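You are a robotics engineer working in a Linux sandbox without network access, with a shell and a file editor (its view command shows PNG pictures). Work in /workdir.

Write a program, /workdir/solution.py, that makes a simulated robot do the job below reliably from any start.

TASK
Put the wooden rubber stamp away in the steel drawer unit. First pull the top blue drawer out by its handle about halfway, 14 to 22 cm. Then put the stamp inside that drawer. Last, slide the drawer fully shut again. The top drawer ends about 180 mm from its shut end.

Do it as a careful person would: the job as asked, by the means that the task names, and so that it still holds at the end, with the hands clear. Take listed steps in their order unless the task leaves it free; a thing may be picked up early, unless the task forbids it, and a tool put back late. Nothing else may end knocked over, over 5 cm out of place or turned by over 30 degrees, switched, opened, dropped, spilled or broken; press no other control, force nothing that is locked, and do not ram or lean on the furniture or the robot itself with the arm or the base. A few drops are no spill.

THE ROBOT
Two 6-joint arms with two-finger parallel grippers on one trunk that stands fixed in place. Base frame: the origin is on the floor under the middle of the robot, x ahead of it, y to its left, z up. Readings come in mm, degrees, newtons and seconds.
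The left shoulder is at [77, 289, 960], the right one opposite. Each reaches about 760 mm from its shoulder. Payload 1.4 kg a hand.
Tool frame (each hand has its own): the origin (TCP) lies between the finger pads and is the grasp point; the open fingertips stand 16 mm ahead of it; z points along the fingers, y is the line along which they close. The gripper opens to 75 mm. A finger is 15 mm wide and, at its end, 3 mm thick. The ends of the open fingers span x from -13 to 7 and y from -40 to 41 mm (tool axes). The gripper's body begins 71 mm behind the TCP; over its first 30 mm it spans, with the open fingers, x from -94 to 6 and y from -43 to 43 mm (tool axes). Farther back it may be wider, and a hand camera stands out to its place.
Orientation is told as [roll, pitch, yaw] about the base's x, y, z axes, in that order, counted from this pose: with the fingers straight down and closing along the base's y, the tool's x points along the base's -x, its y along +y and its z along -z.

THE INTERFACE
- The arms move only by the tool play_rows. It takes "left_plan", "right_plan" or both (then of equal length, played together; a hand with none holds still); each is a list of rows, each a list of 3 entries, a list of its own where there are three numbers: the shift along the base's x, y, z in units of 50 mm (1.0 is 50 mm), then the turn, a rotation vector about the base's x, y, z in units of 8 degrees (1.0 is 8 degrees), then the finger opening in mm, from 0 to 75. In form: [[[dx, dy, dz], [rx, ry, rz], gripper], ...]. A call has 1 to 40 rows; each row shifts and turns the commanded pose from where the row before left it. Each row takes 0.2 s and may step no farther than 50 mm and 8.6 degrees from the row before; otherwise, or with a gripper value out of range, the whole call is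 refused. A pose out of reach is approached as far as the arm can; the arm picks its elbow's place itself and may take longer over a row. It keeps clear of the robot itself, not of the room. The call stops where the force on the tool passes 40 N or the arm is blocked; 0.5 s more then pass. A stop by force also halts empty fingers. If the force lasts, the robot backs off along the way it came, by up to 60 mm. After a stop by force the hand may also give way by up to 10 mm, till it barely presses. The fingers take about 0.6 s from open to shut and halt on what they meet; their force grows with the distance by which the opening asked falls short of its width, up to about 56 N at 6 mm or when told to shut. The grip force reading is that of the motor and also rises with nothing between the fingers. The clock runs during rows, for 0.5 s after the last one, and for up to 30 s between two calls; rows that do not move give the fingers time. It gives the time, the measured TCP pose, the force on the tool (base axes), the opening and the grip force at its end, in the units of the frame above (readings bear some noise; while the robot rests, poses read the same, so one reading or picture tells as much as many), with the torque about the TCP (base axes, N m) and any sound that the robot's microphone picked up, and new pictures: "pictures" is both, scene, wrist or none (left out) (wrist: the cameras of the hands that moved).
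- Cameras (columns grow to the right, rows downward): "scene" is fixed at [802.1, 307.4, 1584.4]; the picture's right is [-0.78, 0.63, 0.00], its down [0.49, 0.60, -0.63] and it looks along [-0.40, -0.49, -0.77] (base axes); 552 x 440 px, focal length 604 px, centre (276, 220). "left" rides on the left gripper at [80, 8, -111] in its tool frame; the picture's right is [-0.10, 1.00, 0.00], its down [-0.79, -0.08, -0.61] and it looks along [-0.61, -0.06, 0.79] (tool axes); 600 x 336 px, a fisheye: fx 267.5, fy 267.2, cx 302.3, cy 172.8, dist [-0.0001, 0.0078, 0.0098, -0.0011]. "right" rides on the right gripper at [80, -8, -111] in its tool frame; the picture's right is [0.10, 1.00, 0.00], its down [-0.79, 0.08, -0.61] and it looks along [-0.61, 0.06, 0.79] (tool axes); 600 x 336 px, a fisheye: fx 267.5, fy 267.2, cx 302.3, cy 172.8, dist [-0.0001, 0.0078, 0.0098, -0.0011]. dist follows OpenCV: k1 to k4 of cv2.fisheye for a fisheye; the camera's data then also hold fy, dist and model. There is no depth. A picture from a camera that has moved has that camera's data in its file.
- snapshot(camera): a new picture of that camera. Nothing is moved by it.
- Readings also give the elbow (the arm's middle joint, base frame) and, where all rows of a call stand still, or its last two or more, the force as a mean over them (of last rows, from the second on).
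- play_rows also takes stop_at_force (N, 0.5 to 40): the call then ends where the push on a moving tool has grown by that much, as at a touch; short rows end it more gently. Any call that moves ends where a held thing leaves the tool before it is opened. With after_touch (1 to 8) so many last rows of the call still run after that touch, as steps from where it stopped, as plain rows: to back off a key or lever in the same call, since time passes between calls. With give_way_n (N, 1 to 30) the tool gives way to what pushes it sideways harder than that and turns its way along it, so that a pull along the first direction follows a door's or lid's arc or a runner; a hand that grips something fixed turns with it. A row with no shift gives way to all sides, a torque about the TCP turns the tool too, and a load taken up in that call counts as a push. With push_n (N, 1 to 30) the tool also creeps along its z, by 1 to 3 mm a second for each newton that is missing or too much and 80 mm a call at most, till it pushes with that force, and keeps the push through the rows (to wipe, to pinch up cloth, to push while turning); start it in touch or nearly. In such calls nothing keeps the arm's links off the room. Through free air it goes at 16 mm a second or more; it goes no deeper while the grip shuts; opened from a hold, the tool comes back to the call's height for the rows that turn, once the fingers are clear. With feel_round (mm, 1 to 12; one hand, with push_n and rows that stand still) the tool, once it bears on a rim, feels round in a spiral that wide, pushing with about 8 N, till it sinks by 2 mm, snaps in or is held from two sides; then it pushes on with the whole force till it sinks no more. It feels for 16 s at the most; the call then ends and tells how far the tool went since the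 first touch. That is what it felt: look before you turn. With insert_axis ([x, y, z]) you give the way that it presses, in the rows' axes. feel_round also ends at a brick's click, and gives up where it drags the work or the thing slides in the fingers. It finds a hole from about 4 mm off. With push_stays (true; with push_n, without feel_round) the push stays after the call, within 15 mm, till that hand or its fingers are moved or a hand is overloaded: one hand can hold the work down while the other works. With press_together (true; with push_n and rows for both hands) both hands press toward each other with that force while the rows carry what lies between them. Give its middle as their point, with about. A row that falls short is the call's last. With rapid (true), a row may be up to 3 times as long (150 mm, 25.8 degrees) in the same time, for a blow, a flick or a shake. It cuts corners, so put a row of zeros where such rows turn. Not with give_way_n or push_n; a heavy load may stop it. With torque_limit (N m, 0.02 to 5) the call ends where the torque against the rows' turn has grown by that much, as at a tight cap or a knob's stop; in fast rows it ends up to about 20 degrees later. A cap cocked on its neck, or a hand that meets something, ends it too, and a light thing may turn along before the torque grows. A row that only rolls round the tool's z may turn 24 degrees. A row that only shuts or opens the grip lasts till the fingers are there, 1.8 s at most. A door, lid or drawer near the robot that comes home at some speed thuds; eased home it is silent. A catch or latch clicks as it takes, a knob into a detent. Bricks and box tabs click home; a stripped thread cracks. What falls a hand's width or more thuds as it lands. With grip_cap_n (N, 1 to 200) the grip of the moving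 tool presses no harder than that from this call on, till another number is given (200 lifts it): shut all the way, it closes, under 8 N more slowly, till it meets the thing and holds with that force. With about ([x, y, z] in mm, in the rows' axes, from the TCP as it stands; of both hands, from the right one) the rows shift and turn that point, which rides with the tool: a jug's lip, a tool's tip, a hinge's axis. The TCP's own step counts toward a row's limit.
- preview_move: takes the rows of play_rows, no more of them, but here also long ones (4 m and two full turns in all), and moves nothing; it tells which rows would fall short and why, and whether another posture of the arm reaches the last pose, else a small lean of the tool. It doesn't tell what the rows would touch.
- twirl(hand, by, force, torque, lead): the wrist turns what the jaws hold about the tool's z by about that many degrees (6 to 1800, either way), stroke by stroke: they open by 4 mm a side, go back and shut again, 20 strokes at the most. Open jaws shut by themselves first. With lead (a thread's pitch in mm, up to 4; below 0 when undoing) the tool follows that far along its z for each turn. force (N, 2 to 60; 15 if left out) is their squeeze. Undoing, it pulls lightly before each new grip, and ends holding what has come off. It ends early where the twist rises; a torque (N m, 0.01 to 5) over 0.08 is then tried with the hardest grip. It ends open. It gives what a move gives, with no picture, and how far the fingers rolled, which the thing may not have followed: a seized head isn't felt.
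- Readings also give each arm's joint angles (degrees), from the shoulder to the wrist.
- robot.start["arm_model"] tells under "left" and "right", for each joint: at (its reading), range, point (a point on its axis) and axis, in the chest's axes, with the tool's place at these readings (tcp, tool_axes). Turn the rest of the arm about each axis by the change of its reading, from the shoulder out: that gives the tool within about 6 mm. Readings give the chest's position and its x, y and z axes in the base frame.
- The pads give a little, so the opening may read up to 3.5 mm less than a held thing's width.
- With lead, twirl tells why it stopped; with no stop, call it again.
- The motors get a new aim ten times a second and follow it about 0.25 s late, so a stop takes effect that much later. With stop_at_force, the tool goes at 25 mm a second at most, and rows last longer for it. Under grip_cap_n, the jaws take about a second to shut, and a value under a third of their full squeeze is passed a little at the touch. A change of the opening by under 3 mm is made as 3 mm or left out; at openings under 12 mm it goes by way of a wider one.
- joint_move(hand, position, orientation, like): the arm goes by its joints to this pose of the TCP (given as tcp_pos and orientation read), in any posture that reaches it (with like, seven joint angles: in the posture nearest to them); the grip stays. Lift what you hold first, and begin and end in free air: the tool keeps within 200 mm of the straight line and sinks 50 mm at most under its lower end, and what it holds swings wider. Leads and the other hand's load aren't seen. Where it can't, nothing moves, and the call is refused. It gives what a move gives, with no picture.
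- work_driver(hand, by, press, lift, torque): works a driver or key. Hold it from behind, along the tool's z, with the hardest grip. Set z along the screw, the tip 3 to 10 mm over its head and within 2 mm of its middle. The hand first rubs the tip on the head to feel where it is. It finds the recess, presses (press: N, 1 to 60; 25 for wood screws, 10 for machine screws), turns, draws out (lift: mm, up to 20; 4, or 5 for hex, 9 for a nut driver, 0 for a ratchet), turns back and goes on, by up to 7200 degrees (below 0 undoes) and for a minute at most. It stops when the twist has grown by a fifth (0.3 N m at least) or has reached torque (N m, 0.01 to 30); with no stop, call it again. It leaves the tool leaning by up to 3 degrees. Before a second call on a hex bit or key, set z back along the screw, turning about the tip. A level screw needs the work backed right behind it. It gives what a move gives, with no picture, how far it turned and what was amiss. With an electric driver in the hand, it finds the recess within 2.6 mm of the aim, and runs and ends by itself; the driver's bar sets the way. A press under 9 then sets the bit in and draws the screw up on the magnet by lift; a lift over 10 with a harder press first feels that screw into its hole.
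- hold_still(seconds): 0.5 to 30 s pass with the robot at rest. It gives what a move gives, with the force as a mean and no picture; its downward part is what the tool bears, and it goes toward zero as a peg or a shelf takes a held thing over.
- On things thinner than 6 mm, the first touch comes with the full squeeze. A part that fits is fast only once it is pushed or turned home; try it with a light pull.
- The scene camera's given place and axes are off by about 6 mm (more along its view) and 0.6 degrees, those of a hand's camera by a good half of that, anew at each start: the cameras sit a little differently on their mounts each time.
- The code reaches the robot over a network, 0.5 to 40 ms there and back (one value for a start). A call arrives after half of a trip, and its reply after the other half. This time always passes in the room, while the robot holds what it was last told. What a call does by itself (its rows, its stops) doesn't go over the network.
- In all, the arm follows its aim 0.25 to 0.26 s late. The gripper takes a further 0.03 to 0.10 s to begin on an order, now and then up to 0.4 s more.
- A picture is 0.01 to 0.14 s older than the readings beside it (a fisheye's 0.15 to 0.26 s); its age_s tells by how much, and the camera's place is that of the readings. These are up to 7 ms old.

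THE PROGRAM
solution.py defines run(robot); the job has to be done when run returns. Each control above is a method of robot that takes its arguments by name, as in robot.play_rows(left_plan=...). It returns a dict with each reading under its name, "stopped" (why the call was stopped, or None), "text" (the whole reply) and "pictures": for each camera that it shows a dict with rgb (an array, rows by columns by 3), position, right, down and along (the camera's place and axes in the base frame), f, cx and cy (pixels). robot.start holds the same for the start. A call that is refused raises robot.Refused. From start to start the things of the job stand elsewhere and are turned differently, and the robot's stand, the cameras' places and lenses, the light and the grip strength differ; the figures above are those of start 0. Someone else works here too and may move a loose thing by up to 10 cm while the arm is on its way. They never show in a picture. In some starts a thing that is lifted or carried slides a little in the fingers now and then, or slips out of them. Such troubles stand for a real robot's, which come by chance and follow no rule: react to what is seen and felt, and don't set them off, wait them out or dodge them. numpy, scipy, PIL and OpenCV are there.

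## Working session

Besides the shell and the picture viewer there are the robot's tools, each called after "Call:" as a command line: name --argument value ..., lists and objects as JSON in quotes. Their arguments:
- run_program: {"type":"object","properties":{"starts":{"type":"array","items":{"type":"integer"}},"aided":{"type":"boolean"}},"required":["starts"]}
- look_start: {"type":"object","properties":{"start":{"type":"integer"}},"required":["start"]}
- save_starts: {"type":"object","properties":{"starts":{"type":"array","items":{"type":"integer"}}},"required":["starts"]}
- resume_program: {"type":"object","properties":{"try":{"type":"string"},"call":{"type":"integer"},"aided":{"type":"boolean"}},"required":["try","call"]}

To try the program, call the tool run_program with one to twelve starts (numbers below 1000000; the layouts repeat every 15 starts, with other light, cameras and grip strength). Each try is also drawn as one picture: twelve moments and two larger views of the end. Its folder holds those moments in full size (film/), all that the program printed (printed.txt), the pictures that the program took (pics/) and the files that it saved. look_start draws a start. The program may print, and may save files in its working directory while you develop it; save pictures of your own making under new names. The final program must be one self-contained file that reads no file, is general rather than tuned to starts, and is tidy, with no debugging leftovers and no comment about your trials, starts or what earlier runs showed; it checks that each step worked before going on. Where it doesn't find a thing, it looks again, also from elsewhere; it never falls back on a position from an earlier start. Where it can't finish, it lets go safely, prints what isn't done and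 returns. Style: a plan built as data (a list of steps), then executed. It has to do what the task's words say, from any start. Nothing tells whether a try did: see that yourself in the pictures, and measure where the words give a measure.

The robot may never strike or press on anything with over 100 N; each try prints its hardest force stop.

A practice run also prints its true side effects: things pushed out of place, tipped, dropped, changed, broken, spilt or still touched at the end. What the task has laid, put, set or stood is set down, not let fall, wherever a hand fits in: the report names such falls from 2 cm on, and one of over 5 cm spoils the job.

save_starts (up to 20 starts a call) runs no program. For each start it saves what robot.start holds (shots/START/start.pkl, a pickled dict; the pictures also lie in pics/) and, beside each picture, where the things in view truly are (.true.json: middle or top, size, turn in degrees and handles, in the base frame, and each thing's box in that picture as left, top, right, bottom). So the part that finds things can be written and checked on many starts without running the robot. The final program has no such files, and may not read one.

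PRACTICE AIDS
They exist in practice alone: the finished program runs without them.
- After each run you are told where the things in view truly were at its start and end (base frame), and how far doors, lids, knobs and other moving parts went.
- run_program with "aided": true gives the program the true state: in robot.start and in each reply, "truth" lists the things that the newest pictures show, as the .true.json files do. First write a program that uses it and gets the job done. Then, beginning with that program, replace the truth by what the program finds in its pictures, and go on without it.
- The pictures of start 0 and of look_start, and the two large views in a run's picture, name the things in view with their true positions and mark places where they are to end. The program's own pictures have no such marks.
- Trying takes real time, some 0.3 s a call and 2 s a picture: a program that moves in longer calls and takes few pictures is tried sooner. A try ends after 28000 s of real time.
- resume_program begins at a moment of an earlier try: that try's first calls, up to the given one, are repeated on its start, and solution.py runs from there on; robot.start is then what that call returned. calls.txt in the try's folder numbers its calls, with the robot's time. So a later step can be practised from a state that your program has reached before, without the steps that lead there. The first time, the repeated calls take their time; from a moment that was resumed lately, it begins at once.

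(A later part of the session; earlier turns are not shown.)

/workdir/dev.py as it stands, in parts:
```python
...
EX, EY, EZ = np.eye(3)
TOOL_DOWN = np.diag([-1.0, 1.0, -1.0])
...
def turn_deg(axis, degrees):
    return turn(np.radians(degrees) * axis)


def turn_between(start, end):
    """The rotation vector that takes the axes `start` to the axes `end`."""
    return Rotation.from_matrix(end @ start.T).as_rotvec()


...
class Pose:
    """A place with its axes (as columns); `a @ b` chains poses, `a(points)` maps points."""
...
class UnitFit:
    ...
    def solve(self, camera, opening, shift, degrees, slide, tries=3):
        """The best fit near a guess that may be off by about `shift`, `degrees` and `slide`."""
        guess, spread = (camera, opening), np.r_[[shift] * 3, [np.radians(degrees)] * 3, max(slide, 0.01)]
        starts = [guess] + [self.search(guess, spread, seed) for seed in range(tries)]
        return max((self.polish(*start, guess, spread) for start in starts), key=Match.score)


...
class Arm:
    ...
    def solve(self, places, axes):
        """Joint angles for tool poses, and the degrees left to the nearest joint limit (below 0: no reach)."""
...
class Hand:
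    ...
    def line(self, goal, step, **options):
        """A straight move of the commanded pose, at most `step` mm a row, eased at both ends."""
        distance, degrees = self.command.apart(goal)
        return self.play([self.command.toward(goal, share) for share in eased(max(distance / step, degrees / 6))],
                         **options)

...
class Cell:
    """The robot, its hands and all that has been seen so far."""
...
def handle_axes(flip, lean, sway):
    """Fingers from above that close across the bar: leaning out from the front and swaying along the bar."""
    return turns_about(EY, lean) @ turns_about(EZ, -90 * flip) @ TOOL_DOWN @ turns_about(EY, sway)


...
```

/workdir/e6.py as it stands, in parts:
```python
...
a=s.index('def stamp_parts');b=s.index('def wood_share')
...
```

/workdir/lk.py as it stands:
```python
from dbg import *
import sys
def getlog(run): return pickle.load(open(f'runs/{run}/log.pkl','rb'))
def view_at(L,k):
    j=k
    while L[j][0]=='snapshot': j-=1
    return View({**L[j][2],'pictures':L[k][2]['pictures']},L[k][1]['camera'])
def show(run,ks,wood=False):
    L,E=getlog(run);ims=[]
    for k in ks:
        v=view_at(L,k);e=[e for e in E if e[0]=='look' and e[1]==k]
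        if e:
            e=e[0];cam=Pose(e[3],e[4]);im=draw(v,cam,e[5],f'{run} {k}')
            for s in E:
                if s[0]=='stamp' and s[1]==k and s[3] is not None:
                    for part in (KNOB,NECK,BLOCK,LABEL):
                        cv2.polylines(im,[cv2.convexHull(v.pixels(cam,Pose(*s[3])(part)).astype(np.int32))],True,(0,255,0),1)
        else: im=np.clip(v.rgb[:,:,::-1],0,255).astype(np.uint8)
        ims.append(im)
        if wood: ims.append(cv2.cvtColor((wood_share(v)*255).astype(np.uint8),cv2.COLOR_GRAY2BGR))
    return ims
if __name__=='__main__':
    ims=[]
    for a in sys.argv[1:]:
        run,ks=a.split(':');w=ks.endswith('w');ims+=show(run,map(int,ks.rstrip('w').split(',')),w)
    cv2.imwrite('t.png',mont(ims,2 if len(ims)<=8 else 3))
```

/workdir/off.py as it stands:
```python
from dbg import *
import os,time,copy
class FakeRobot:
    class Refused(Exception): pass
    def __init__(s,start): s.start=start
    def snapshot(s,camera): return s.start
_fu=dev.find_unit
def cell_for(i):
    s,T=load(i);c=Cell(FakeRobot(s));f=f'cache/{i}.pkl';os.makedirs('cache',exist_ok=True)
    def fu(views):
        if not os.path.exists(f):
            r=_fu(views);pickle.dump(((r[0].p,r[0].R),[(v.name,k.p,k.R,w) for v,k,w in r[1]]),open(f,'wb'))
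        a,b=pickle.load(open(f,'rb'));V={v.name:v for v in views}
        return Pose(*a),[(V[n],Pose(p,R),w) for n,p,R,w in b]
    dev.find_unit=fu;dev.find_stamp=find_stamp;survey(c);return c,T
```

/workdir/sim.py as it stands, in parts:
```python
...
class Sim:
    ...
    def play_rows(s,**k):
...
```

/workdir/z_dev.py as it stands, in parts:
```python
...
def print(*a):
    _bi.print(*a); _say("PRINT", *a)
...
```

```bash
cd /workdir && cat runs/016_start300036/trace.txt | cut -c1-180 | sed -e 's/array//g' | head -150
```

```text
  UNIT (([384.4,  82.6,   0. ]), [('scene', np.float64(0.99)), ('left', 1.0), ('right', 1.0)]) err None 12.5s
  STAMP scene (([-104.3,  120.9,  783.3]), 'standing', False, 0.86, 1.0) true None 0.2s
  plan_pull ['right', 1.0, 18.0, 0.0, 0.0, 0.0, 90.0] 0.2s
  route 0.0s
4 l t16.2 at [  74.8 -360.4 1016.5] lag [ 1.1  1.8 -3.7] 1.1d F [-1.3  0.6 -0.8] w 75.0 op None  
  route 0.0s
5 r t19.9 at [ 35.6  -1.4 754.4] lag [-2.1 -1.4  6.3] 1.0d F [2.4 5.2 2.6] w 33.6 op None  
6 r t20.6 at [ 36.   -1.9 754.6] lag [-1.7 -1.9  6.5] 1.0d F [0.7 1.2 1.5] w 33.6 op None  
  LOOK 7 True n128 s0.67 m0.79 op 0.0 true None shift [-5.9 10.7 -3.4] twist [ 2.2 -0.6 -2.3] 1.6s
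  plan_pull ['right', 1.0, 15.0, 0.0, 0.0, 0.0, 90.0] 0.0s
8 r t24.0 at [ 19.8   1.7 695.1] lag [ 0.7 -0.3  5. ] 0.7d F [4.  5.7 1.9] w 33.6 op None  
9 r t24.7 at [ 19.8   1.7 695.2] lag [ 0.7 -0.3  5.1] 0.8d F [3.5 4.4 2.2] w 33.6 op None  
  LOOK 10 True n105 s0.59 m0.67 op 0.0 true None shift [-3.4  7.9 -2.5] twist [ 2.7 -0.7 -2.4] 1.2s
  plan_pull ['right', 1.0, 15.0, 0.0, 0.0, 0.0, 90.0] 0.0s
11 r t27.5 at [  8.3  -0.1 663.6] lag [ 0.7 -0.4  5.7] 0.5d F [3.  4.9 3.5] w 33.6 op None  
12 r t28.2 at [  8.3  -0.2 663.6] lag [ 0.7 -0.5  5.7] 0.5d F [3.8 4.1 2.9] w 33.6 op None  
  LOOK 13 True n72 s0.48 m0.51 op 0.0 true None shift [-3.1  8.4 -2.5] twist [ 2.9 -0.7 -2.3] 1.4s
  plan_pull ['right', 1.0, 15.0, 0.0, 0.0, 0.0, 90.0] 0.0s
14 r t31.1 at [ -0.7  -0.5 629. ] lag [ 0.7 -1.   5.6] 0.4d F [5.  5.3 3.2] w 33.6 op None  
15 r t32.2 at [ -2.5  -0.9 629.3] lag [-1.1 -1.4  5.9] 0.7d F [-0.5 -0.9  2. ] w 11.0 op None  
16 r t34.6 at [ 68.5  -4.  629.7] lag [-20.1  -4.5   6.3] 3.2d F [-5.  -2.5  0.7] w 11.0 op None  
17 r t35.9 at [ 92.7  -3.9 629.6] lag [-19.9  -4.4   6.2] 3.2d F [-5.5 -0.6  0.8] w 11.0 op None  
18 r t37.4 at [ 90.4  -2.7 630. ] lag [-2.3  1.2  0.4] 0.5d F [-0.   1.5  1.1] w 11.0 op None  
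19 r t38.5 at [ 90.4  -2.7 630.1] lag [-2.3  1.2  0.5] 0.5d F [0.5 0.1 0.6] w 34.0 op None  
  plan_hook ['right', 1.0, -1.0, 0.0, 0.0, 11.0, 156.0] 0.1s
20 r t39.3 at [ 90.4  -2.7 630.1] lag [-2.3  1.2  0.5] 0.5d F [-0.2  0.3 -0.1] w 34.0 op None  
  LOOK 21 True n31 s0.41 m0.47 op 95.8 true None shift [-3.2 11.2 -4.5] twist [ 2.3 -2.6 -2.4] 2.2s
22 r t43.0 at [102.5  -3.9 634.2] lag [-4.4 -3.9  5. ] 1.3d F [2.8 6.6 3.4] w 34.0 op None  
23 r t44.9 at [143.4  -5.6 632.3] lag [-23.7  -5.6   3.1] 4.8d F [-5.8 -2.7 -0.4] w 34.4 op None  
24 r t45.8 at [148.9  -5.9 631.9] lag [-24.5  -5.9   2.7] 4.8d F [-6.2 -5.6 -1.7] w 34.4 op None out of reach ["right hand out of reach, approached as far as the arm can: row 2 (ro
25 r t47.3 at [146.   -5.5 631.8] lag [-2.9  0.4 -0.1] 0.5d F [-1.5 -2.  -1.3] w 34.0 op None  
26 r t49.0 at [146.6  -1.6 674.4] lag [ 0.   3.  -7.5] 0.6d F [ 0.1 -0.1 -1.4] w 34.0 op None  
  plan_view ['right', (([ 41. ,  98.5, 840. ]), 'z', [0.0, 0.0, -1.0], 'x', [0.17, 0.98, 0.0])] 0.0s
  route 2.6s
27 r t55.3 at [ 42.1  95.8 844.8] lag [ 1.1 -2.7  4.8] 0.9d F [2.3 3.1 0.6] w 34.0 op None  
28 r t56.0 at [ 42.   95.8 844.8] lag [ 1.  -2.7  4.8] 0.9d F [2.1 2.  1. ] w 34.0 op None  
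  LOOK 29 True n51 s0.62 m0.52 op 129.0 true None shift [ -6.6   9.6 -10.2] twist [ 3.2 -2.2 -1.8] 1.3s
  plan_pull ['left', -1.0, 12.0, 0.0, 35.0, 0.0, 105.0] 0.2s
  route 0.0s
30 r t62.0 at [  64.2  538.4 1008.2] lag [-3.3  1.6 -0.5] 0.5d F [-3.7  1.9  1.7] w 34.0 op None  
  route 3.6s
31 l t71.3 at [141.9  37.5 701.1] lag [-1.   2.5  3.6] 0.8d F [0.5 0.3 1.7] w 33.6 op None  
32 l t72.0 at [142.   37.5 701.1] lag [-0.9  2.5  3.6] 0.8d F [-0.2  0.4  1.6] w 33.6 op None  
  LOOK 33 True n87 s0.64 m0.63 op 128.8 true None shift [ 0.9 -2.6 -4.6] twist [1.2 1.5 4.8] 1.6s
  plan_pull ['left', -1.0, 12.0, 0.0, 35.0, 0.0, 105.0] 0.0s
34 l t75.1 at [138.5  34.1 662.2] lag [2.  1.6 2.5] 0.5d F [ 2.2 -1.6  1.2] w 33.6 op None  
35 l t75.8 at [138.5  34.1 662.2] lag [2.  1.6 2.5] 0.5d F [ 1.4 -1.9  2.4] w 33.6 op None  
  LOOK 36 True n91 s0.66 m0.67 op 127.6 true None shift [ 0.1 -2.9 -4.3] twist [1.1 1.9 4.6] 1.1s
  plan_pull ['left', -1.0, 12.0, 0.0, 35.0, 0.0, 105.0] 0.0s
37 l t78.5 at [126.   33.7 629.2] lag [1.1 0.3 2.6] 0.2d F [ 1.1 -1.3  1.9] w 33.6 op None  
38 l t79.6 at [125.1  35.2 628.8] lag [0.2 1.8 2.2] 0.9d F [ 2.2 -0.4  2.7] w 11.8 op None  
39 l t80.7 at [112.6  34.5 628.3] lag [10.3  1.1  1.7] 1.9d F [ 7.4 -1.6  5.9] w 11.8 op None  
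40 l t81.7 at [ 97.9  34.3 628.2] lag [10.7  0.9  1.6] 2.0d F [ 5.7 -1.3  4.1] w 11.8 op None  
41 l t82.6 at [ 98.5  34.8 628.4] lag [0.6 0.5 0.2] 0.1d F [1.2 0.3 0.6] w 11.8 op None  
42 l t83.7 at [ 98.6  34.8 628.3] lag [0.7 0.5 0.1] 0.1d F [-0.6  1.1 -0.3] w 33.8 op None  
  plan_hook ['left', -1.0, 0.0, 10.0, 35.0, 11.0, 156.0] 0.0s
43 l t84.4 at [ 98.6  34.8 628.3] lag [0.7 0.5 0.1] 0.1d F [-0.1  0.4  0.4] w 33.8 op None  
  LOOK 44 True n67 s0.59 m0.60 op 103.8 true None shift [ 1.8 -4.  -3.2] twist [1.1 1.8 4.3] 0.9s
45 l t86.8 at [111.5  34.7 632.1] lag [-3.3  0.2  3.1] 0.9d F [ 1.3 -2.2  1.1] w 33.8 op None  
46 l t88.5 at [147.2  36.8 630.4] lag [-19.8   2.3   1.4] 4.3d F [-5.6  2.6 -2.5] w 34.0 op None  
47 l t89.8 at [170.2  36.7 629.8] lag [-21.5   2.2   0.8] 4.1d F [-4.4  0.6 -1.1] w 34.0 op None  
48 l t91.4 at [166.8  36.4 630.3] lag [-3.4 -0.3  0.5] 0.2d F [ 0.9 -0.5 -0.9] w 33.8 op None  
49 l t93.1 at [164.3  42.1 676.9] lag [-3.2 -3.4 -4.1] 0.5d F [-1.4  0.9 -2.3] w 33.8 op None  
  plan_view ['left', (([ 84.4, -86.6, 840. ]), 'z', [0.0, 0.0, -1.0], 'x', [0.5, -0.87, 0.0])] 0.0s
  route 2.6s
50 l t99.6 at [ 83.4 -86.1 839.9] lag [-0.9  0.5 -0.1] 0.8d F [ 3.5 -1.  -0.5] w 33.8 op None  
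51 l t100.3 at [ 83.3 -86.1 839.9] lag [-1.   0.5 -0.1] 0.8d F [ 3.  -1.7 -0.9] w 33.8 op None  
  LOOK 52 True n103 s0.71 m0.69 op 155.4 true None shift [  0.7  -0.7 -10.2] twist [1.3 2.4 3.9] 1.3s
  STAMP scene None true None 1.1s
  plan_view ['left', (([-108.6,    5.2,  880. ]), 'z', [-0.13, 0.22, -0.97], 'x', [0.48, -0.84, -0.26])] 0.0s
  route 0.0s
54 l t105.8 at [-109.6    5.4  883.6] lag [-1.   0.2  3.6] 0.4d F [ 5.5 -2.  -1.7] w 33.8 op None  
55 l t106.5 at [-109.6    5.4  883.6] lag [-1.   0.2  3.6] 0.4d F [ 6.8 -2.3 -0.6] w 33.8 op None  
  LOOK 56 True n38 s0.64 m0.89 op 155.4 true None shift [ 6.6 13.2 -8. ] twist [1.5 0.9 4. ] 0.9s
  STAMP left (([-104.5,  123.9,  783.5]), 'standing', False, 0.83, 0.1) true None 0.4s
  plan_pick ['right', ('z', [-0.24, 0.14, -0.96], 'x', [0.5, 0.87, 0.0])] 1.2s
  route 0.0s
57 l t113.0 at [  75.4 -349.  1010.2] lag [-5.3 -0.3 -0.6] 0.6d F [-4.  -1.   2.3] w 33.8 op None  
  route 0.0s
58 r t117.3 at [-87.  117.1 878. ] lag [-0.7  0.2  4.2] 0.8d F [-0.1 -0.2  0. ] w 34.0 op None  
59 r t118.4 at [-87.1 115.6 878.1] lag [-0.8 -1.3  4.3] 0.8d F [ 0.6 -0.7  0.3] w 66.1 op None  
60 r t119.2 at [-87.1 115.6 878. ] lag [-0.8 -1.3  4.2] 0.8d F [-1.2  0.1  1.3] w 66.1 op None  
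  LOOK 61 True n97 s0.76 m0.72 op 155.4 true None shift [ -1.3  11.5 -19.8] twist [ 1.6 -1.9 -2.5] 1.1s
  STAMP right (([-96.5, 131. , 780.6]), 'standing', False, 0.86, 1.0) true None 0.5s
62 r t122.3 at [-85.8 127.3 834.1] lag [ 1.  -3.4  4.8] 0.9d F [3.1 2.8 0.8] w 66.1 op None  
63 r t123.0 at [-85.9 127.3 834.1] lag [ 0.9 -3.4  4.8] 0.9d F [2.2 1.5 0.7] w 66.1 op None  
  LOOK 64 True n94 s0.73 m0.66 op 155.4 true None shift [  4.1   7.4 -10.6] twist [ 1.7 -0.1 -2. ] 1.1s
  STAMP right (([-102. ,  124. ,  777.2]), 'standing', False, 0.9, 1.0) true None 0.9s
65 r t126.8 at [-103.7  129.5  795.7] lag [-1.1 -1.2  5.2] 0.6d F [ 1.2 -0.3  0.5] w 66.1 op None  
66 r t127.5 at [-103.6  129.5  795.5] lag [-1.  -1.2  5. ] 0.6d F [ 4.8  3.1 -0.6] w 66.1 op None  
  LOOK 67 True n74 s0.80 m0.58 op 155.4 true None shift [ 4.5  7.7 -8.1] twist [ 1.6 -0.2 -2.1] 0.6s
  FOLLOW [-101.8  121.8  775.6] ov 0.95 in tool [-6.2  4.8 -1.9] tilt 0.0 true None 0.1s
68 r t129.0 at [-102.5  127.8  794.6] lag [-1.8  0.5  5. ] 0.4d F [11.1  8.9  1. ] w 66.1 op None  
69 r t129.7 at [-102.7  126.   793.9] lag [-2.8  0.9  5. ] 0.5d F [2.2 2.8 0.6] w 66.1 op None  
70 r t130.8 at [-102.8  126.1  793.6] lag [-2.9  1.   4.7] 0.7d F [-3.5 -2.5  2.2] w 28.1 op None  
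71 r t132.3 at [-99.2 127.7 816.7] lag [ 0.7  2.6 -9.7] 0.9d F [-10.   -8.   -1.1] w 28.1 op None  
72 r t133.2 at [-105.4  123.6  845.2] lag [-1.9  0.1  4.5] 1.1d F [ 7.6  5.7 -0.7] w 28.1 op None  
73 r t134.1 at [-99.4 128.9 818.7] lag [ 1.5  2.9 -7.9] 1.1d F [ 1.3  1.6 -2. ] w 28.1 op None  
74 r t134.8 at [-107.7  122.6  845.1] lag [-3.4 -0.6  6.2] 1.4d F [7.3 6.  0.3] w 28.1 op None  
75 r t135.6 at [-107.7  122.5  845.2] lag [-3.4 -0.7  6.3] 1.5d F [ 5.3  4.5 -0.5] w 28.1 op None  
  LOOK 76 True n84 s0.78 m0.67 op 155.4 true None shift [ 4.8  8.4 -8.8] twist [ 1.8 -0.1 -2.4] 0.6s
  FOLLOW [-108.6  117.1  825.6] ov 0.96 in tool [-4.7  1.3 -4.9] tilt 1.5 true None 0.0s
  plan_set_down [(([ 18.8, 124.7, 602.7]), 'z', [-0.29, -0.0, -0.96], 'x', [0.0, 1.0, -0.01]), 0.93, 1.02] 0.1s
  plan_carry 30 0.1s
77 r t138.9 at [ 18.8 127.4 826.2] lag [ 0.   2.7 -5.4] 0.9d F [-3.6 -4.  -1.9] w 28.1 op None  
78 r t139.6 at [ 18.8 127.4 826.1] lag [ 0.   2.7 -5.5] 0.9d F [-3.2 -3.5 -0.9] w 28.1 op None  
  LOOK 79 True n50 s0.55 m0.70 op 155.4 true None shift [ 0.9 10.2 -9.6] twist [ 0.9  1.6 -2.2] 1.1s
  FOLLOW [ 16.3 124.4 805.8] ov 0.97 in tool [-4.7  1.3 -4.4] tilt 1.4 true None 0.0s
80 r t142.8 at [ 15.4 121.4 763.1] lag [-3.4 -0.6  4.9] 0.8d F [1.5 2.3 2.7] w 28.1 op None  
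81 r t143.5 at [ 18.8 125.1 754.5] lag [-2.8  0.5  4.7] 0.5d F [0.2 0.1 1.4] w 28.1 op None  
82 r t144.2 at [ 18.8 125.1 754.5] lag [-2.8  0.5  4.7] 0.5d F [-0.5 -0.   1.6] w 28.1 op None  
  LOOK 83 True n67 s0.70 m0.82 op 155.4 true None shift [-2.6  9.6 -5.3] twist [ 1.7  1.8 -1.9] 0.9s
  FOLLOW [ 17.4 119.8 739.3] ov 0.96 in tool [-5.2  1.4 -4.4] tilt 0.8 true None 0.1s
84 r t147.3 at [ 20.4 125.9 680.2] lag [-1.2  1.7  2.2] 0.3d F [0.8 2.6 2.4] w 28.1 op None  
85 r t148.0 at [ 20.4 125.9 680.2] lag [-1.2  1.7  2.2] 0.3d F [0.9 2.1 1.7] w 28.1 op None  
  LOOK 86 True n76 s0.74 m0.82 op 155.4 true None shift [-3.9 10.3 -2.5] twist [ 1.7  3.4 -1.8] 0.9s
  FOLLOW [ 20.4 120.9 662.3] ov 0.96 in tool [-5.9  1.8 -3.5] tilt 1.9 true None 0.0s
87 r t150.6 at [ 19.4 122.9 628.3] lag [-0.6 -0.2  2.8] 0.3d F [3.2 3.7 2.8] w 28.1 op None  
88 r t151.4 at [ 20.5 123.9 619.3] lag [0.5 0.8 1.8] 0.3d F [2.7 2.5 2.9] w 28.1 op None  
89 r t152.5 at [ 20.4 124.2 615.8] lag [0.4 1.1 2.3] 0.2d F [2.2 2.4 2.1] w 28.1 op None  
90 r t153.6 at [ 20.3 123.7 612.6] lag [0.3 0.6 3.1] 0.2d F [3.1 1.6 3.4] w 28.1 op None  
91 r t154.7 at [ 20.3 123.6 608.4] lag [0.3 0.5 2.9] 0.2d F [1.5 1.8 2.4] w 28.1 op None  
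92 r t155.8 at [ 19.4 123.3 605. ] lag [-0.6  0.2  3.5] 0.2d F [-0.1 -1.1 -0.1] w 28.1 op None  
93 r t156.9 at [ 19.8 123.  601. ] lag [-0.2 -0.1  3.5] 0.2d F [3.4 2.8 3.2] w 28.1 op None  
94 r t158.1 at [ 18.2 121.8 600.5] lag [-1.8 -1.3  7. ] 0.4d F [4.9 4.5 8.5] w 28.1 op None  
95 r t158.8 at [ 16.9 121.1 601.5] lag [-1.3 -0.7  1. ] 0.2d F [-1.5 -0.7 -0.1] w 28.1 op None  
96 r t159.9 at [ 17.1 121.  601.4] lag [-1.1 -0.8  0.9] 0.2d F [-1.7 -0.5 -0.5] w 50.2 op None  
97 r t163.4 at [ 18.  124.1 797.5] lag [ 0.9  3.1 -7.4] 1.0d F [ 0.8  1.3 -1.4] w 50.2 op None  
98 r t164.1 at [ 17.9 124.  797.5] lag [ 0.8  3.  -7.4] 1.0d F [-0.9 -0.8 -2.9] w 50.2 op None  
  LOOK 99 True n56 s0.66 m0.69 op 155.4 true None shift [-0.7  9.1 -8.7] twist [ 1.9  1.7 -2.2] 0.6s
  STAMP right (([ 14.8, 118.6, 581.8]), 'standing', True, 0.9, 1.0) true None 0.3s
  plan_push ['right', 1.0, -6.0, 10.0, 35.0, 25.6, 0.0] 0.2s
  route 2.2s
100 r t170.6 at [170.3  20.  704.5] lag [-3.7 -3.3  4.2] 1.3d F [0.2 1.7 1.5] w 0.0 op None  
101 r t171.3 at [170.3  20.1 704.4] lag [-3.7 -3.2  4.1] 1.2d F [0.1 3.4 1.4] w 0.0 op None  
  LOOK 102 True n47 s0.67 m0.62 op 157.6 true None shift [-10.4   8.6  16.9] twist [ 3.4 -4.4 -2.1] 1.3s
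  plan_push ['right', 1.0, -14.0, 10.0, 35.0, 34.4, 0.0] 0.0s
103 r t174.5 at [182.9  28.6 672.3] lag [-4.2 -4.1  5.5] 0.7d F [-0.3  0.9  1. ] w 0.0 op None  
104 r t175.2 at [182.9  28.6 672.3] lag [-4.2 -4.1  5.5] 0.7d F [0.3 0.1 2. ] w 0.0 op None  
  LOOK 105 True n34 s0.53 m0.53 op 154.8 true None shift [-5.3 10.7 13.4] twist [ 3.7 -1.6 -2.7] 0.6s
  plan_push ['right', 1.0, -10.0, 10.0, 35.0, 30.0, 0.0] 0.0s
106 r t177.3 at [188.6  37.8 633.1] lag [-0.4 -1.8  4.4] 0.3d F [2.5 3.5 3. ] w 0.0 op None  
107 r t178.0 at [186.3  35.  632.9] lag [ 0.4 -2.8  3.3] 0.4d F [1.4 2.9 1.5] w 0.0 op None  
108 r t181.5 at [ 34.9  33.5 623.7] lag [12.7 -2.   1. ] 2.5d F [5.3 2.5 3.6] w 0.0 op None  
109 r t182.8 at [ 23.7  33.2 623.5] lag [13.5 -2.3  0.8] 2.4d F [5.7 4.4 4. ] w 0.0 op None  
110 r t186.2 at [ 16.1  33.4 623.4] lag [13.9 -2.1  0.7] 2.6d F [6.6 3.9 2.9] w 0.0 op None  
111 r t189.5 at [  7.3  33.4 623.3] lag [13.1 -2.1  0.6] 2.6d F [6.6 3.1 4.4] w 0.0 op None  
112 r t192.8 at [  4.1  34.1 623.6] lag [17.9 -1.4  0.9] 3.2d F [7.8 5.  4.7] w 0.0 op None  
113 r t196.1 at [  3.3  35.  624.1] lag [25.1 -0.5  1.4] 5.2d F [10.8  4.5  7.1] w 0.0 op None  
114 r t198.0 at [ 17.3  39.3 621.5] lag [-0.   4.3 -7.6] 1.2d F [-1.7 -4.7 -3.8] w 0.0 op None  
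```

```bash
cd /workdir && grep -h "out of reach" runs/016*/trace.txt runs/015*/trace.txt | cut -c1-520; echo; for r in runs/015* runs/016*; do echo $r $(grep -E "plan_hook" $r/trace.txt | head -2| cut -c1-70) ; done; sed -n 15,32p runs/016_start300006/trace.txt | cut -c1-200; cat q26.py; cat sim.py
```

```text
27 l t46.9 at [194.2   5.4 629.5] lag [-21.    5.4   1.6] 4.3d F [-3.8  1.6  0.6] w 34.4 op None out of reach ["left hand out of reach, approached as far as the arm can: row 4 (row 4: the arm would meet the robot's body; short by 4.0 mm and 0.0 degrees)"]
24 r t44.1 at [162.5 -36.7 628.7] lag [-22.8  -1.7  -0.7] 4.0d F [-4.7 -5.5 -1.9] w 33.8 op None out of reach ["right hand out of reach, approached as far as the arm can: row 3 (row 3: the arm would meet the robot's body; short by 5.0 mm and 0.0 degrees)"]
24 r t45.8 at [148.9  -5.9 631.9] lag [-24.5  -5.9   2.7] 4.8d F [-6.2 -5.6 -1.7] w 34.4 op None out of reach ["right hand out of reach, approached as far as the arm can: row 2 (row 2: the arm would meet the robot's body; short by 8.0 mm and 0.0 degrees)"]
26 l t47.4 at [171.9   4.2 628.3] lag [-23.8   4.7  -0.7] 4.4d F [-3.8  1.   0.3] w 34.3 op None out of reach ["left hand out of reach, approached as far as the arm can: row 1 (row 1: the arm would meet the robot's body; short by 5.0 mm and 0.0 degrees)"]
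24 l t43.3 at [192.    6.2 631. ] lag [-21.7   6.2   3.2] 4.5d F [-4.3  3.8 -1.3] w 34.2 op None out of reach ["left hand out of reach, approached as far as the arm can: row 4 (row 4: the arm would meet the robot's body; short by 4.0 mm and 0.0 degrees)"]
20 r t40.8 at [198.3  -3.1 667.7] lag [-2.3 -2.3  4.7] 0.6d F [-0.1  2.1  3.7] w 33.9 op None out of reach ["right hand out of reach, approached as far as the arm can: row 4 (row 4: the arm can't take that pose from this posture; short by 6.0 mm and 0.0 degrees)"]

runs/015_start268851 plan_hook ['left', -1.0, 0.0, 10.0, 0.0, 11.0, 160.0] 0.1s
runs/015_start376963 plan_hook ['left', -1.0, 6.0, 0.0, 0.0, 11.0, 180.0] 0.0s
runs/015_start556787
runs/015_start654156 plan_hook ['left', -1.0, 0.0, 10.0, 0.0, 11.0, 160.0] 0.1s
runs/015_start684700
runs/015_start724994
runs/015_start776847
runs/015_start778821 plan_hook ['left', -1.0, 0.0, 10.0, 0.0, 11.0, 156.0] 0.1s
runs/015_start834811 plan_hook ['right', 1.0, 5.0, 0.0, 0.0, 11.0, 180.0] 0.0s
runs/015_start883388
runs/015_start968126
runs/015_start989220
runs/016_start300000
runs/016_start300001 plan_hook ['left', -1.0, 6.0, 10.0, 0.0, 11.0, 180.0] 0.0s
runs/016_start300002
runs/016_start300004
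runs/016_start300006 plan_hook ['left', -1.0, 0.0, 10.0, 0.0, 11.0, 160.0] 0.1s
runs/016_start300008
runs/016_start300011
runs/016_start300012
runs/016_start300013 plan_hook ['left', -1.0, 6.0, 0.0, 0.0, 11.0, 180.0] 0.0s
runs/016_start300016 plan_hook ['right', 1.0, 6.0, 0.0, 0.0, 11.0, 180.0] 0.0s
runs/016_start300021 plan_hook ['right', 1.0, -2.0, 0.0, -35.0, 11.0, 156.0] 0.0s
runs/016_start300036 plan_hook ['right', 1.0, -1.0, 0.0, 0.0, 11.0, 156.0] 0.1s plan_hook ['left', -1.0, 0.0, 10.0, 35.0, 11.0, 156.0] 0.0s
11 l t30.2 at [  9.5   0.7 663. ] lag [1.4 0.5 3. ] 0.1d F [ 2.8 -2.7  2.5] w 34.2 op None  
12 l t31.0 at [  9.2   0.8 663.1] lag [1.1 0.6 3.1] 0.2d F [ 2.3 -0.9  2.4] w 34.2 op None  
  LOOK 13 True n71 s0.47 m0.52 op 0.0 true None shift [  6.1 -10.8   3.3] twist [1.8 0.2 2.1] 1.0s
  plan_pull ['left', -1.0, 18.0, 0.0, 0.0, 0.0, 90.0] 0.0s
14 l t33.6 at [ -0.5  -0.1 630.5] lag [1.5 0.4 4.4] 0.1d F [ 3.9 -1.9  4.8] w 34.2 op None  
15 l t34.7 at [  0.5   0.3 629.2] lag [2.6 0.9 3.1] 0.6d F [ 2.7 -1.   2.9] w 10.9 op None  
16 l t37.0 at [ 72.5   4.2 629.5] lag [-15.5   4.8   3.4] 2.8d F [-4.5  1.3  0.9] w 10.9 op None  
17 l t38.2 at [ 95.3   4.7 629.7] lag [-15.8   5.3   3.6] 2.9d F [-5.3  0.4  0.4] w 10.9 op None  
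18 l t39.5 at [ 94.4   4.  629.9] lag [-0.9 -0.7  0.2] 0.2d F [ 0.1 -1.8  0.5] w 10.9 op None  
19 l t40.7 at [ 94.4   4.1 629.9] lag [-0.9 -0.6  0.2] 0.2d F [ 0.1 -1.1  0.1] w 34.0 op None  
  plan_hook ['left', -1.0, 0.0, 10.0, 0.0, 11.0, 160.0] 0.1s
20 l t41.5 at [ 94.4   4.2 629.9] lag [-0.9 -0.5  0.2] 0.2d F [-0.9 -0.5  0.5] w 34.0 op None  
  LOOK 21 True n39 s0.42 m0.36 op 92.4 true None shift [  4.2 -14.3   1.9] twist [2.9 0.8 2. ] 0.8s
22 l t44.1 at [101.7   1.5 631.7] lag [-1.6  2.1  2.6] 1.0d F [ 2.4 -1.5  2.6] w 34.0 op None  
23 l t46.0 at [151.9   2.7 629.5] lag [-19.1   3.2   0.4] 4.2d F [-5.2  1.8 -1.4] w 34.4 op None  
24 l t47.4 at [175.1   2.9 629.5] lag [-19.9   3.4   0.4] 4.1d F [-3.1  0.  -0.2] w 34.4 op None  
25 l t48.7 at [172.4   1.9 628.9] lag [-2.8 -1.  -0.6] 0.4d F [ 1.5 -0.8  1.2] w 34.0 op None  
26 l t50.5 at [169.9   9.5 677.6] lag [-3.5 -1.2 -3.4] 0.4d F [-1.6  1.2 -2.9] w 34.0 op None  
from lk import *
import sys,glob,os
class FR:
    def __init__(s,st): s.start=st
for d in sorted(glob.glob(f'runs/{sys.argv[1]}*')):
    run=os.path.basename(d);L,E=getlog(run)
    c=Cell(FR(L[0][2]));c.unit=cabpose(load(int(run.split('start')[1])%15)[1])
    looks={e[1]:e for e in E if e[0]=='look' and e[6]};W={}
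    def note(n,v,i):
        if n not in W or v<W[n][0]: W[n]=(round(float(v),1),*i)
    for k,(n,a,r) in enumerate(L):
        if k in looks:
            e=looks[k];c.hands[HANDS.index(e[2])].learn(view_at(L,k),Pose(e[3],e[4]))
        if n!='play_rows': continue
        h=c.hands['right_plan' in a];c.reading=r;p=h.read();q,sl=h.arm.solve(p.p,p.R)
        P,Q,ra=h.spheres(q,r[h.name+'_width'])
        for nm,X in(('read',P),('real',Q)):
            D=stand_distance(X)-ra;note(nm,D.min(),(k,int(D.argmin())))
        D=box_distance(c.unit.inverse()(Q),*unit_boxes(0)[1])-ra;note('slab links',D[:24].min(),(k,int(D[:24].argmin())));note('slab hand',D[24:].min(),(k,24+int(D[24:].argmin())))
    print(run,W)
from off import *
import sys
class Sim:
    class Refused(Exception): pass
    def __init__(s,cell,stamp):
        s.c=cell;s.start=cell.reading;s.cmd={h:tool_pose(s.start,h) for h in HANDS};s.w={h:75. for h in HANDS};s.op=0.;s.stamp=stamp;s.held=None;s.bar=None
        s.t=0;s.calls=0;s.worst={};s.phase='';s.maxop=0;s.boxes=cell.clutter.boxes();s.log=[]
    def note(s,k,v,info):
        k=(s.phase,k)
        if k not in s.worst or v<s.worst[k][0]: s.worst[k]=(v,info)
    def play_rows(s,**k):
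        h=[x for x in HANDS if x+'_plan' in k][0];H=s.c.hands[HANDS.index(h)];U=s.c.unit;s.calls+=1;s.t+=.5
        for sh,ro,w in k[h+'_plan']:
            assert np.linalg.norm(sh)<=1 and np.linalg.norm(ro)*8<=8.6,(sh,ro)
            p=s.cmd[h]=Pose(s.cmd[h].p+50*np.array(sh),turn(np.radians(8*np.array(ro)))@s.cmd[h].R);s.t+=.2
            t=U.inverse()@p;bar=t.inverse()((s.op,t.p[1],BAR_Z));near=abs(bar[2])<22 and abs(t.p[1])<90
            if w==0 and s.w[h]>0 and s.bar is None and s.held is None:
                if near and abs(bar[1])<s.w[h]/2: s.bar=h
                elif np.linalg.norm(s.stamp.pose.p-t.p)<12: s.held=(h,t.inverse()@s.stamp.pose)
            if w>0 and s.bar==h: s.bar=None
            if w>0 and s.held and s.held[0]==h:
                s.held=None;s.stamp=s.stamp._replace(in_drawer=s.stamp.pose.p[2]<700)
            s.w[h]=w
            if s.bar==h: s.w[h]=11.5;s.op=max(0,t.p[0]-4)
            elif near and w==34 and abs(bar[1])<40 and t.p[0]>s.op: s.op=max(s.op,t.p[0]-16)
            elif near and w==0 and abs(bar[1])<40:
                s.op=max(0,min(s.op,t.p[0]-4))
                if t.p[0]<4: t=t.shifted((4-t.p[0])*EX)
            if s.held and s.held[0]==h:
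                s.w[h]=28;q=t@s.held[1];lo=q(STAMP_POINTS)[:,2].min()
                if lo<FLOOR_Z: t=t.shifted((FLOOR_Z-lo)*EZ);q=t@s.held[1]
                s.stamp=s.stamp._replace(pose=q)
            s.maxop=max(s.maxop,s.op);s.at=getattr(s,'at',dict(s.cmd));s.at[h]=p=U@t
            q,sl=H.arm.solve(p.p,p.R);s.note('joint',float(sl),h)
            P,_,ra=H.spheres(q,s.w[h]);real=U.inverse()(P)
            s.note('stand',(stand_distance(P)-ra).min(),h)
            O=s.c.partner(H);a,_,d=O.spheres(O.angles(),O.width);s.note('other',((cdist(P,a)-d).min(1)-ra).min(),h)
            n=len(ra)-(3 if H.held is not None else 0)
            for nm,bx in (('unit',unit_boxes(s.op)+well_walls(s.op)),('things',s.boxes)):
                D=np.array([box_distance(real[:n],*b)-ra[:n] for b in bx]);i=np.unravel_index(D.argmin(),D.shape);s.note(nm,D.min(),(int(i[0]),int(i[1]),t.p.round().tolist()))
        r=dict(s.start);r['stopped']=None;r['text']=''
        for g in HANDS:
            p=s.at[g];r[g+'_tcp_pos']=p.p;r[g+'_orientation']=Rotation.from_matrix(p.R@TOOL_DOWN).as_euler('xyz',degrees=True);r[g+'_width']=s.w[g]
        s.log.append((s.phase,h,round(s.t,1),t.p.round().tolist()))
        return r
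def floor_add(f,*a):
    P=plane_grid(f.us,f.vs);f.seen[:]=True
    for v in (44,-42,-129): f.marks[np.abs(np.hypot(P[...,0]+140,P[...,1]-v)-28)<8]=.65
    f.marks[(P[...,0]<-215)&(P[...,1]<40)&(P[...,1]>-150)]=.5
def simulate(i,move=(0,0),rest='standing',yaw=None,verbose=False,inside=None,c=None):
    c=c or cell_for(i)[0];st=c.stamp
    R=st.pose.R if yaw is None else turn_deg(EZ,yaw)@dict(RESTS)[rest]
    p=st.pose.p+(*move,0);p[2]=TOP_Z-(STAMP_POINTS@R.T)[:,2].min()
    st=st._replace(pose=Pose(p,R),rest=rest);c.stamp=st
    for h in c.hands: h.shift=np.zeros(3);h.twist=np.eye(3)
    S=Sim(c,st);c.robot=S
    def look(hand,slide=0.,enough=None):
        if slide: c.opening=S.op
        return None,hand.pose()@c.lenses[hand.name].mount,True
    c.look=look;c.look_for_stamp=lambda:S.stamp;dev.find_stamp=lambda *a:S.stamp;dev.follow_stamp=lambda v,cam,g:(g,.9);DrawerFloor.add=floor_add
    ok=True;t0=time.time()
    for st_,ph in zip(dev.PLAN[1:],('open','stow','shut','park')):
        S.phase=ph
        if inside is not None and ph=='stow':
            p=np.array([*inside,FLOOR_Z-(STAMP_POINTS@R.T)[:,2].min()]);S.stamp=st._replace(pose=Pose(p,R),in_drawer=True)
        attempt(c,ph,st_.act)
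        if not attempt(c,ph,st_.check): ok=False;break
    bad={k:(round(float(v[0])),v[1]) for k,v in S.worst.items() if v[0]<{'joint':4,'stand':15,'other':30,'unit':11,'things':14}[k[1]]}
    print(i,np.round(move),rest,yaw,'OK' if ok else 'FAIL '+ph,'op %.0f'%S.maxop,'t %.0f'%S.t,'cpu %.0f'%(time.time()-t0),S.stamp.pose.p.round(),bad,flush=True)
    if verbose:
        for l in S.log:print(l)
    return S
if __name__=='__main__':
    for i in map(int,sys.argv[1:]): simulate(i)
```

```bash
cd /workdir && cat > solution.py <<'EOF'
import numpy as np
def run(robot):
    def show(r):
        d=[t.get("now") for t in r.get("truth",[]) if t["name"]=="top drawer" and "now" in t]
        extra=[l for l in r["text"].split("\n") if l and not l.startswith(("left_","right_","chest","clock")) and "joints allow" not in l]
        print(d,r["right_tcp_pos"],r["right_orientation"],r["right_force"],r["right_torque"],r["stopped"],str(extra)[:200])
    show(robot.play_rows(right_plan=[[[0,0,0],[0,0,0],34]],pictures="both"))
    for i in range(5):
        show(robot.play_rows(right_plan=[[[-3.0/50,0,0],[0,1/8,0],34]]*2,pictures="both"))
EOF
cat runs/016_start300036/calls.txt | sed -n 20,28p | cut -c1-200
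```

```text
20 39.3 s play_rows
21 39.3 s snapshot
22 43.0 s play_rows
23 44.9 s play_rows
24 45.8 s play_rows
25 47.3 s play_rows
26 49.0 s play_rows
27 55.3 s play_rows
28 56.0 s play_rows
```

Call:
resume_program --try "016_start300036" --call 24 --aided true

```text
start 300036: the program ran to its end; ended at 51 s after 6 calls; force stops 0; side effects: drawer top is still touched; picture: runs/017_start300036/film.png
truly, at the start (base frame, mm): top drawer middle [567.0, 80.0, 593.0], slid to 0.0 (shut 0.0, open 360.0); rubber stamp middle [491.0, -40.0, 784.0], turned 155.0 degrees; spray bottle trigger middle [693.0, 255.0, 970.0], turned to -0.0 degrees (shut 0.0, open 20.0); spray bottle middle [729.0, 255.0, 880.0], turned 0.0 degrees
truly, at the end (base frame, mm): top drawer middle [418.0, 80.0, 593.0], slid to 148.6 (shut 0.0, open 360.0); rubber stamp middle [491.0, -40.0, 784.0], turned 155.0 degrees; trim ring middle [371.0, 125.0, 551.0], turned -90.0 degrees; trim ring middle [371.0, 40.0, 551.0], turned -90.0 degrees; trim ring middle [371.0, 210.0, 551.0], turned -90.0 degrees; handle cover middle [501.0, 70.0, 546.0], turned 0.0 degrees; handle cover middle [501.0, 140.0, 546.0], turned 0.0 degrees; handle cover middle [501.0, 210.0, 546.0], turned 0.0 degrees; middle drawer middle [562.0, 80.0, 392.0], slid to 0.0 (shut 0.0, open 360.0); spray bottle trigger middle [693.0, 255.0, 970.0], turned to -0.0 degrees (shut 0.0, open 20.0)
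truly, parts that move: top drawer slides from 0 (shut) to 360 (open) mm: 0 at the start, 0 to 148.6 on the way, 148.6 at the end; spray bottle trigger turns from 0 (shut) to 20 (open) degrees: -0 at the start, -0 to -0 on the way, -0 at the end; middle drawer slides from 0 (shut) to 360 (open) mm: 0 at the start, 0 to 0 on the way, 0 at the end
[131.8] [232.2, 99.5, 636.5] [-2.8, -3.2, 92.8] [5.8, 4.1, -0.6] [-0.06, -0.07, 0.03] None []
[138.0] [226.4, 99.4, 636.2] [-1.0, -3.5, 92.5] [5.2, 7.3, -3.5] [-0.07, -0.11, 0.03] None []
[143.5] [220.5, 99.3, 636.2] [0.8, -3.6, 92.4] [2.6, -0.6, 0.3] [0.05, -0.17, 0.03] None []
[148.0] [215.8, 99.2, 636.4] [2.4, -3.8, 92.4] [3.8, -1.3, 0.8] [0.21, -0.35, 0.05] None []
[148.3] [215.0, 99.4, 636.4] [2.6, -3.7, 92.3] [2.3, -2.7, 1.8] [0.5, -0.96, 0.04] None []
[148.6] [213.9, 99.4, 635.9] [2.8, -3.5, 92.3] [2.0, -6.8, 2.9] [0.76, -1.26, 0.0] None []
```

Call:
resume_program --try "016_start300021" --call 24 --aided true

```text
start 300021: the program ran to its end; ended at 50 s after 6 calls; force stops 0; side effects: drawer top is still touched; picture: runs/018_start300021/film.png
truly, at the start (base frame, mm): top drawer middle [567.0, 80.0, 593.0], slid to 0.0 (shut 0.0, open 360.0); rubber stamp middle [491.0, -40.0, 784.0], turned 155.0 degrees; spray bottle trigger middle [693.0, 255.0, 970.0], turned to -0.0 degrees (shut 0.0, open 20.0); spray bottle middle [729.0, 255.0, 880.0], turned 0.0 degrees; red reject tray middle [720.0, 80.0, 780.0], turned -90.0 degrees
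truly, at the end (base frame, mm): top drawer middle [419.0, 80.0, 593.0], slid to 147.9 (shut 0.0, open 360.0); rubber stamp middle [491.0, -40.0, 784.0], turned 155.0 degrees; middle drawer middle [562.0, 80.0, 392.0], slid to 0.0 (shut 0.0, open 360.0)
truly, parts that move: top drawer slides from 0 (shut) to 360 (open) mm: 0 at the start, 0 to 147.9 on the way, 147.9 at the end; spray bottle trigger turns from 0 (shut) to 20 (open) degrees: -0 at the start, -0 to -0 on the way, -0 at the end; middle drawer slides from 0 (shut) to 360 (open) mm: 0 at the start, 0 to 0 on the way, 0 at the end
[146.3] [216.6, 131.1, 629.3] [2.8, -3.2, 92.4] [4.3, 5.8, -1.6] [-0.05, -0.03, 0.07] None []
[147.0] [215.4, 131.0, 629.1] [3.1, -3.3, 92.5] [2.5, -1.5, 0.9] [0.08, -0.44, 0.06] None []
[147.3] [214.4, 131.3, 629.6] [3.3, -3.2, 92.4] [0.2, -12.0, 1.0] [0.57, -0.76, 0.01] None []
[147.6] [213.7, 131.5, 629.4] [3.6, -3.1, 92.5] [3.0, -6.0, -0.3] [0.83, -1.3, 0.0] None []
[147.7] [213.3, 131.6, 629.3] [3.8, -3.1, 92.3] [1.3, -7.2, 0.3] [0.74, -1.61, -0.03] None []
[147.9] [212.4, 131.4, 629.0] [4.1, -2.8, 92.3] [-2.7, -15.8, 4.4] [1.28, -2.25, -0.19] None []
```

```bash
cd /workdir && cp dev.py solution.py && cat >> solution.py <<'EOF'

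def run(robot):
    import pickle
    cell=Cell(robot)
    for h in cell.hands:
        s=np.sign(h.arm.base[1])
        h.line(Pose((300,s*480,1050),TOOL_DOWN),30,rest=2)
    U=turn_deg(EZ,180);out=[]
    for h in cell.hands:
        for flip in (1,-1):
            for y in (-160,-120,-80,-40,0,40,80,120,160):
                for sway in (-20,-10,0,10,20,30,40):
                    R=U@handle_axes(np.array(float(flip)),np.array(-6.0),np.array(float(sway)))
                    q,sl=h.arm.solve(np.array([200.,y,630]),R)
                    if sl<2: continue
                    way=[h.command,Pose((300,y,950),R),Pose((300,y,630),R)]+[Pose((x,y,630),R) for x in np.arange(250,140,-3.0)]
                    rows=[[((b.p-a.p)/50).tolist(),(np.degrees(turn_between(a.R,b.R))/8).tolist(),34] for a,b in zip(way,way[1:])]
                    r=robot.preview_move(**{h.name+"_plan":rows})
                    out.append((h.name,flip,y,sway,r["text"],[w.p[0] for w in way]))
    pickle.dump(out,open("probe.pkl","wb"))
    print(len(out),out[0][4][:600])
EOF
```

```text
(no output)
```

Call:
run_program --starts '[6]' --aided true

```text
start 6: the program ran to its end; ended at 10 s after 110 calls; force stops 0; side effects: none; picture: runs/019_start6/film.png
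truly, at the start (base frame, mm): top drawer middle [567.0, 80.0, 593.0], slid to 0.0 (shut 0.0, open 360.0); rubber stamp middle [491.0, -40.0, 784.0], turned 155.0 degrees; spray bottle trigger middle [693.0, 255.0, 970.0], turned to -0.0 degrees (shut 0.0, open 20.0); spray bottle middle [729.0, 255.0, 880.0], turned 0.0 degrees; red reject tray middle [720.0, 80.0, 780.0], turned -90.0 degrees
truly, at the end (base frame, mm): top drawer middle [567.0, 80.0, 593.0], slid to 0.0 (shut 0.0, open 360.0); rubber stamp middle [491.0, -40.0, 784.0], turned 155.0 degrees; spray bottle trigger middle [693.0, 255.0, 970.0], turned to -0.0 degrees (shut 0.0, open 20.0)
truly, parts that move: top drawer slides from 0 (shut) to 360 (open) mm: 0 at the start, 0 to 0 on the way, 0 at the end; spray bottle trigger turns from 0 (shut) to 20 (open) degrees: -0 at the start, -0 to -0 on the way, -0 at the end
108 left hand would fall short: row 20, 21, 22, 23, 24, 25, 26, 27, 28, 29, 30, 31, 32, 33, 34, 35, 36, 37, 38, 39 (row 20: the arm would meet the robot's body; short by 6.0 mm and 0.0 degrees; no clear posture reaches the last pose from here; it does with the tool turned by [-22.0, 18.0, -8.0] degrees about the base axes)
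```

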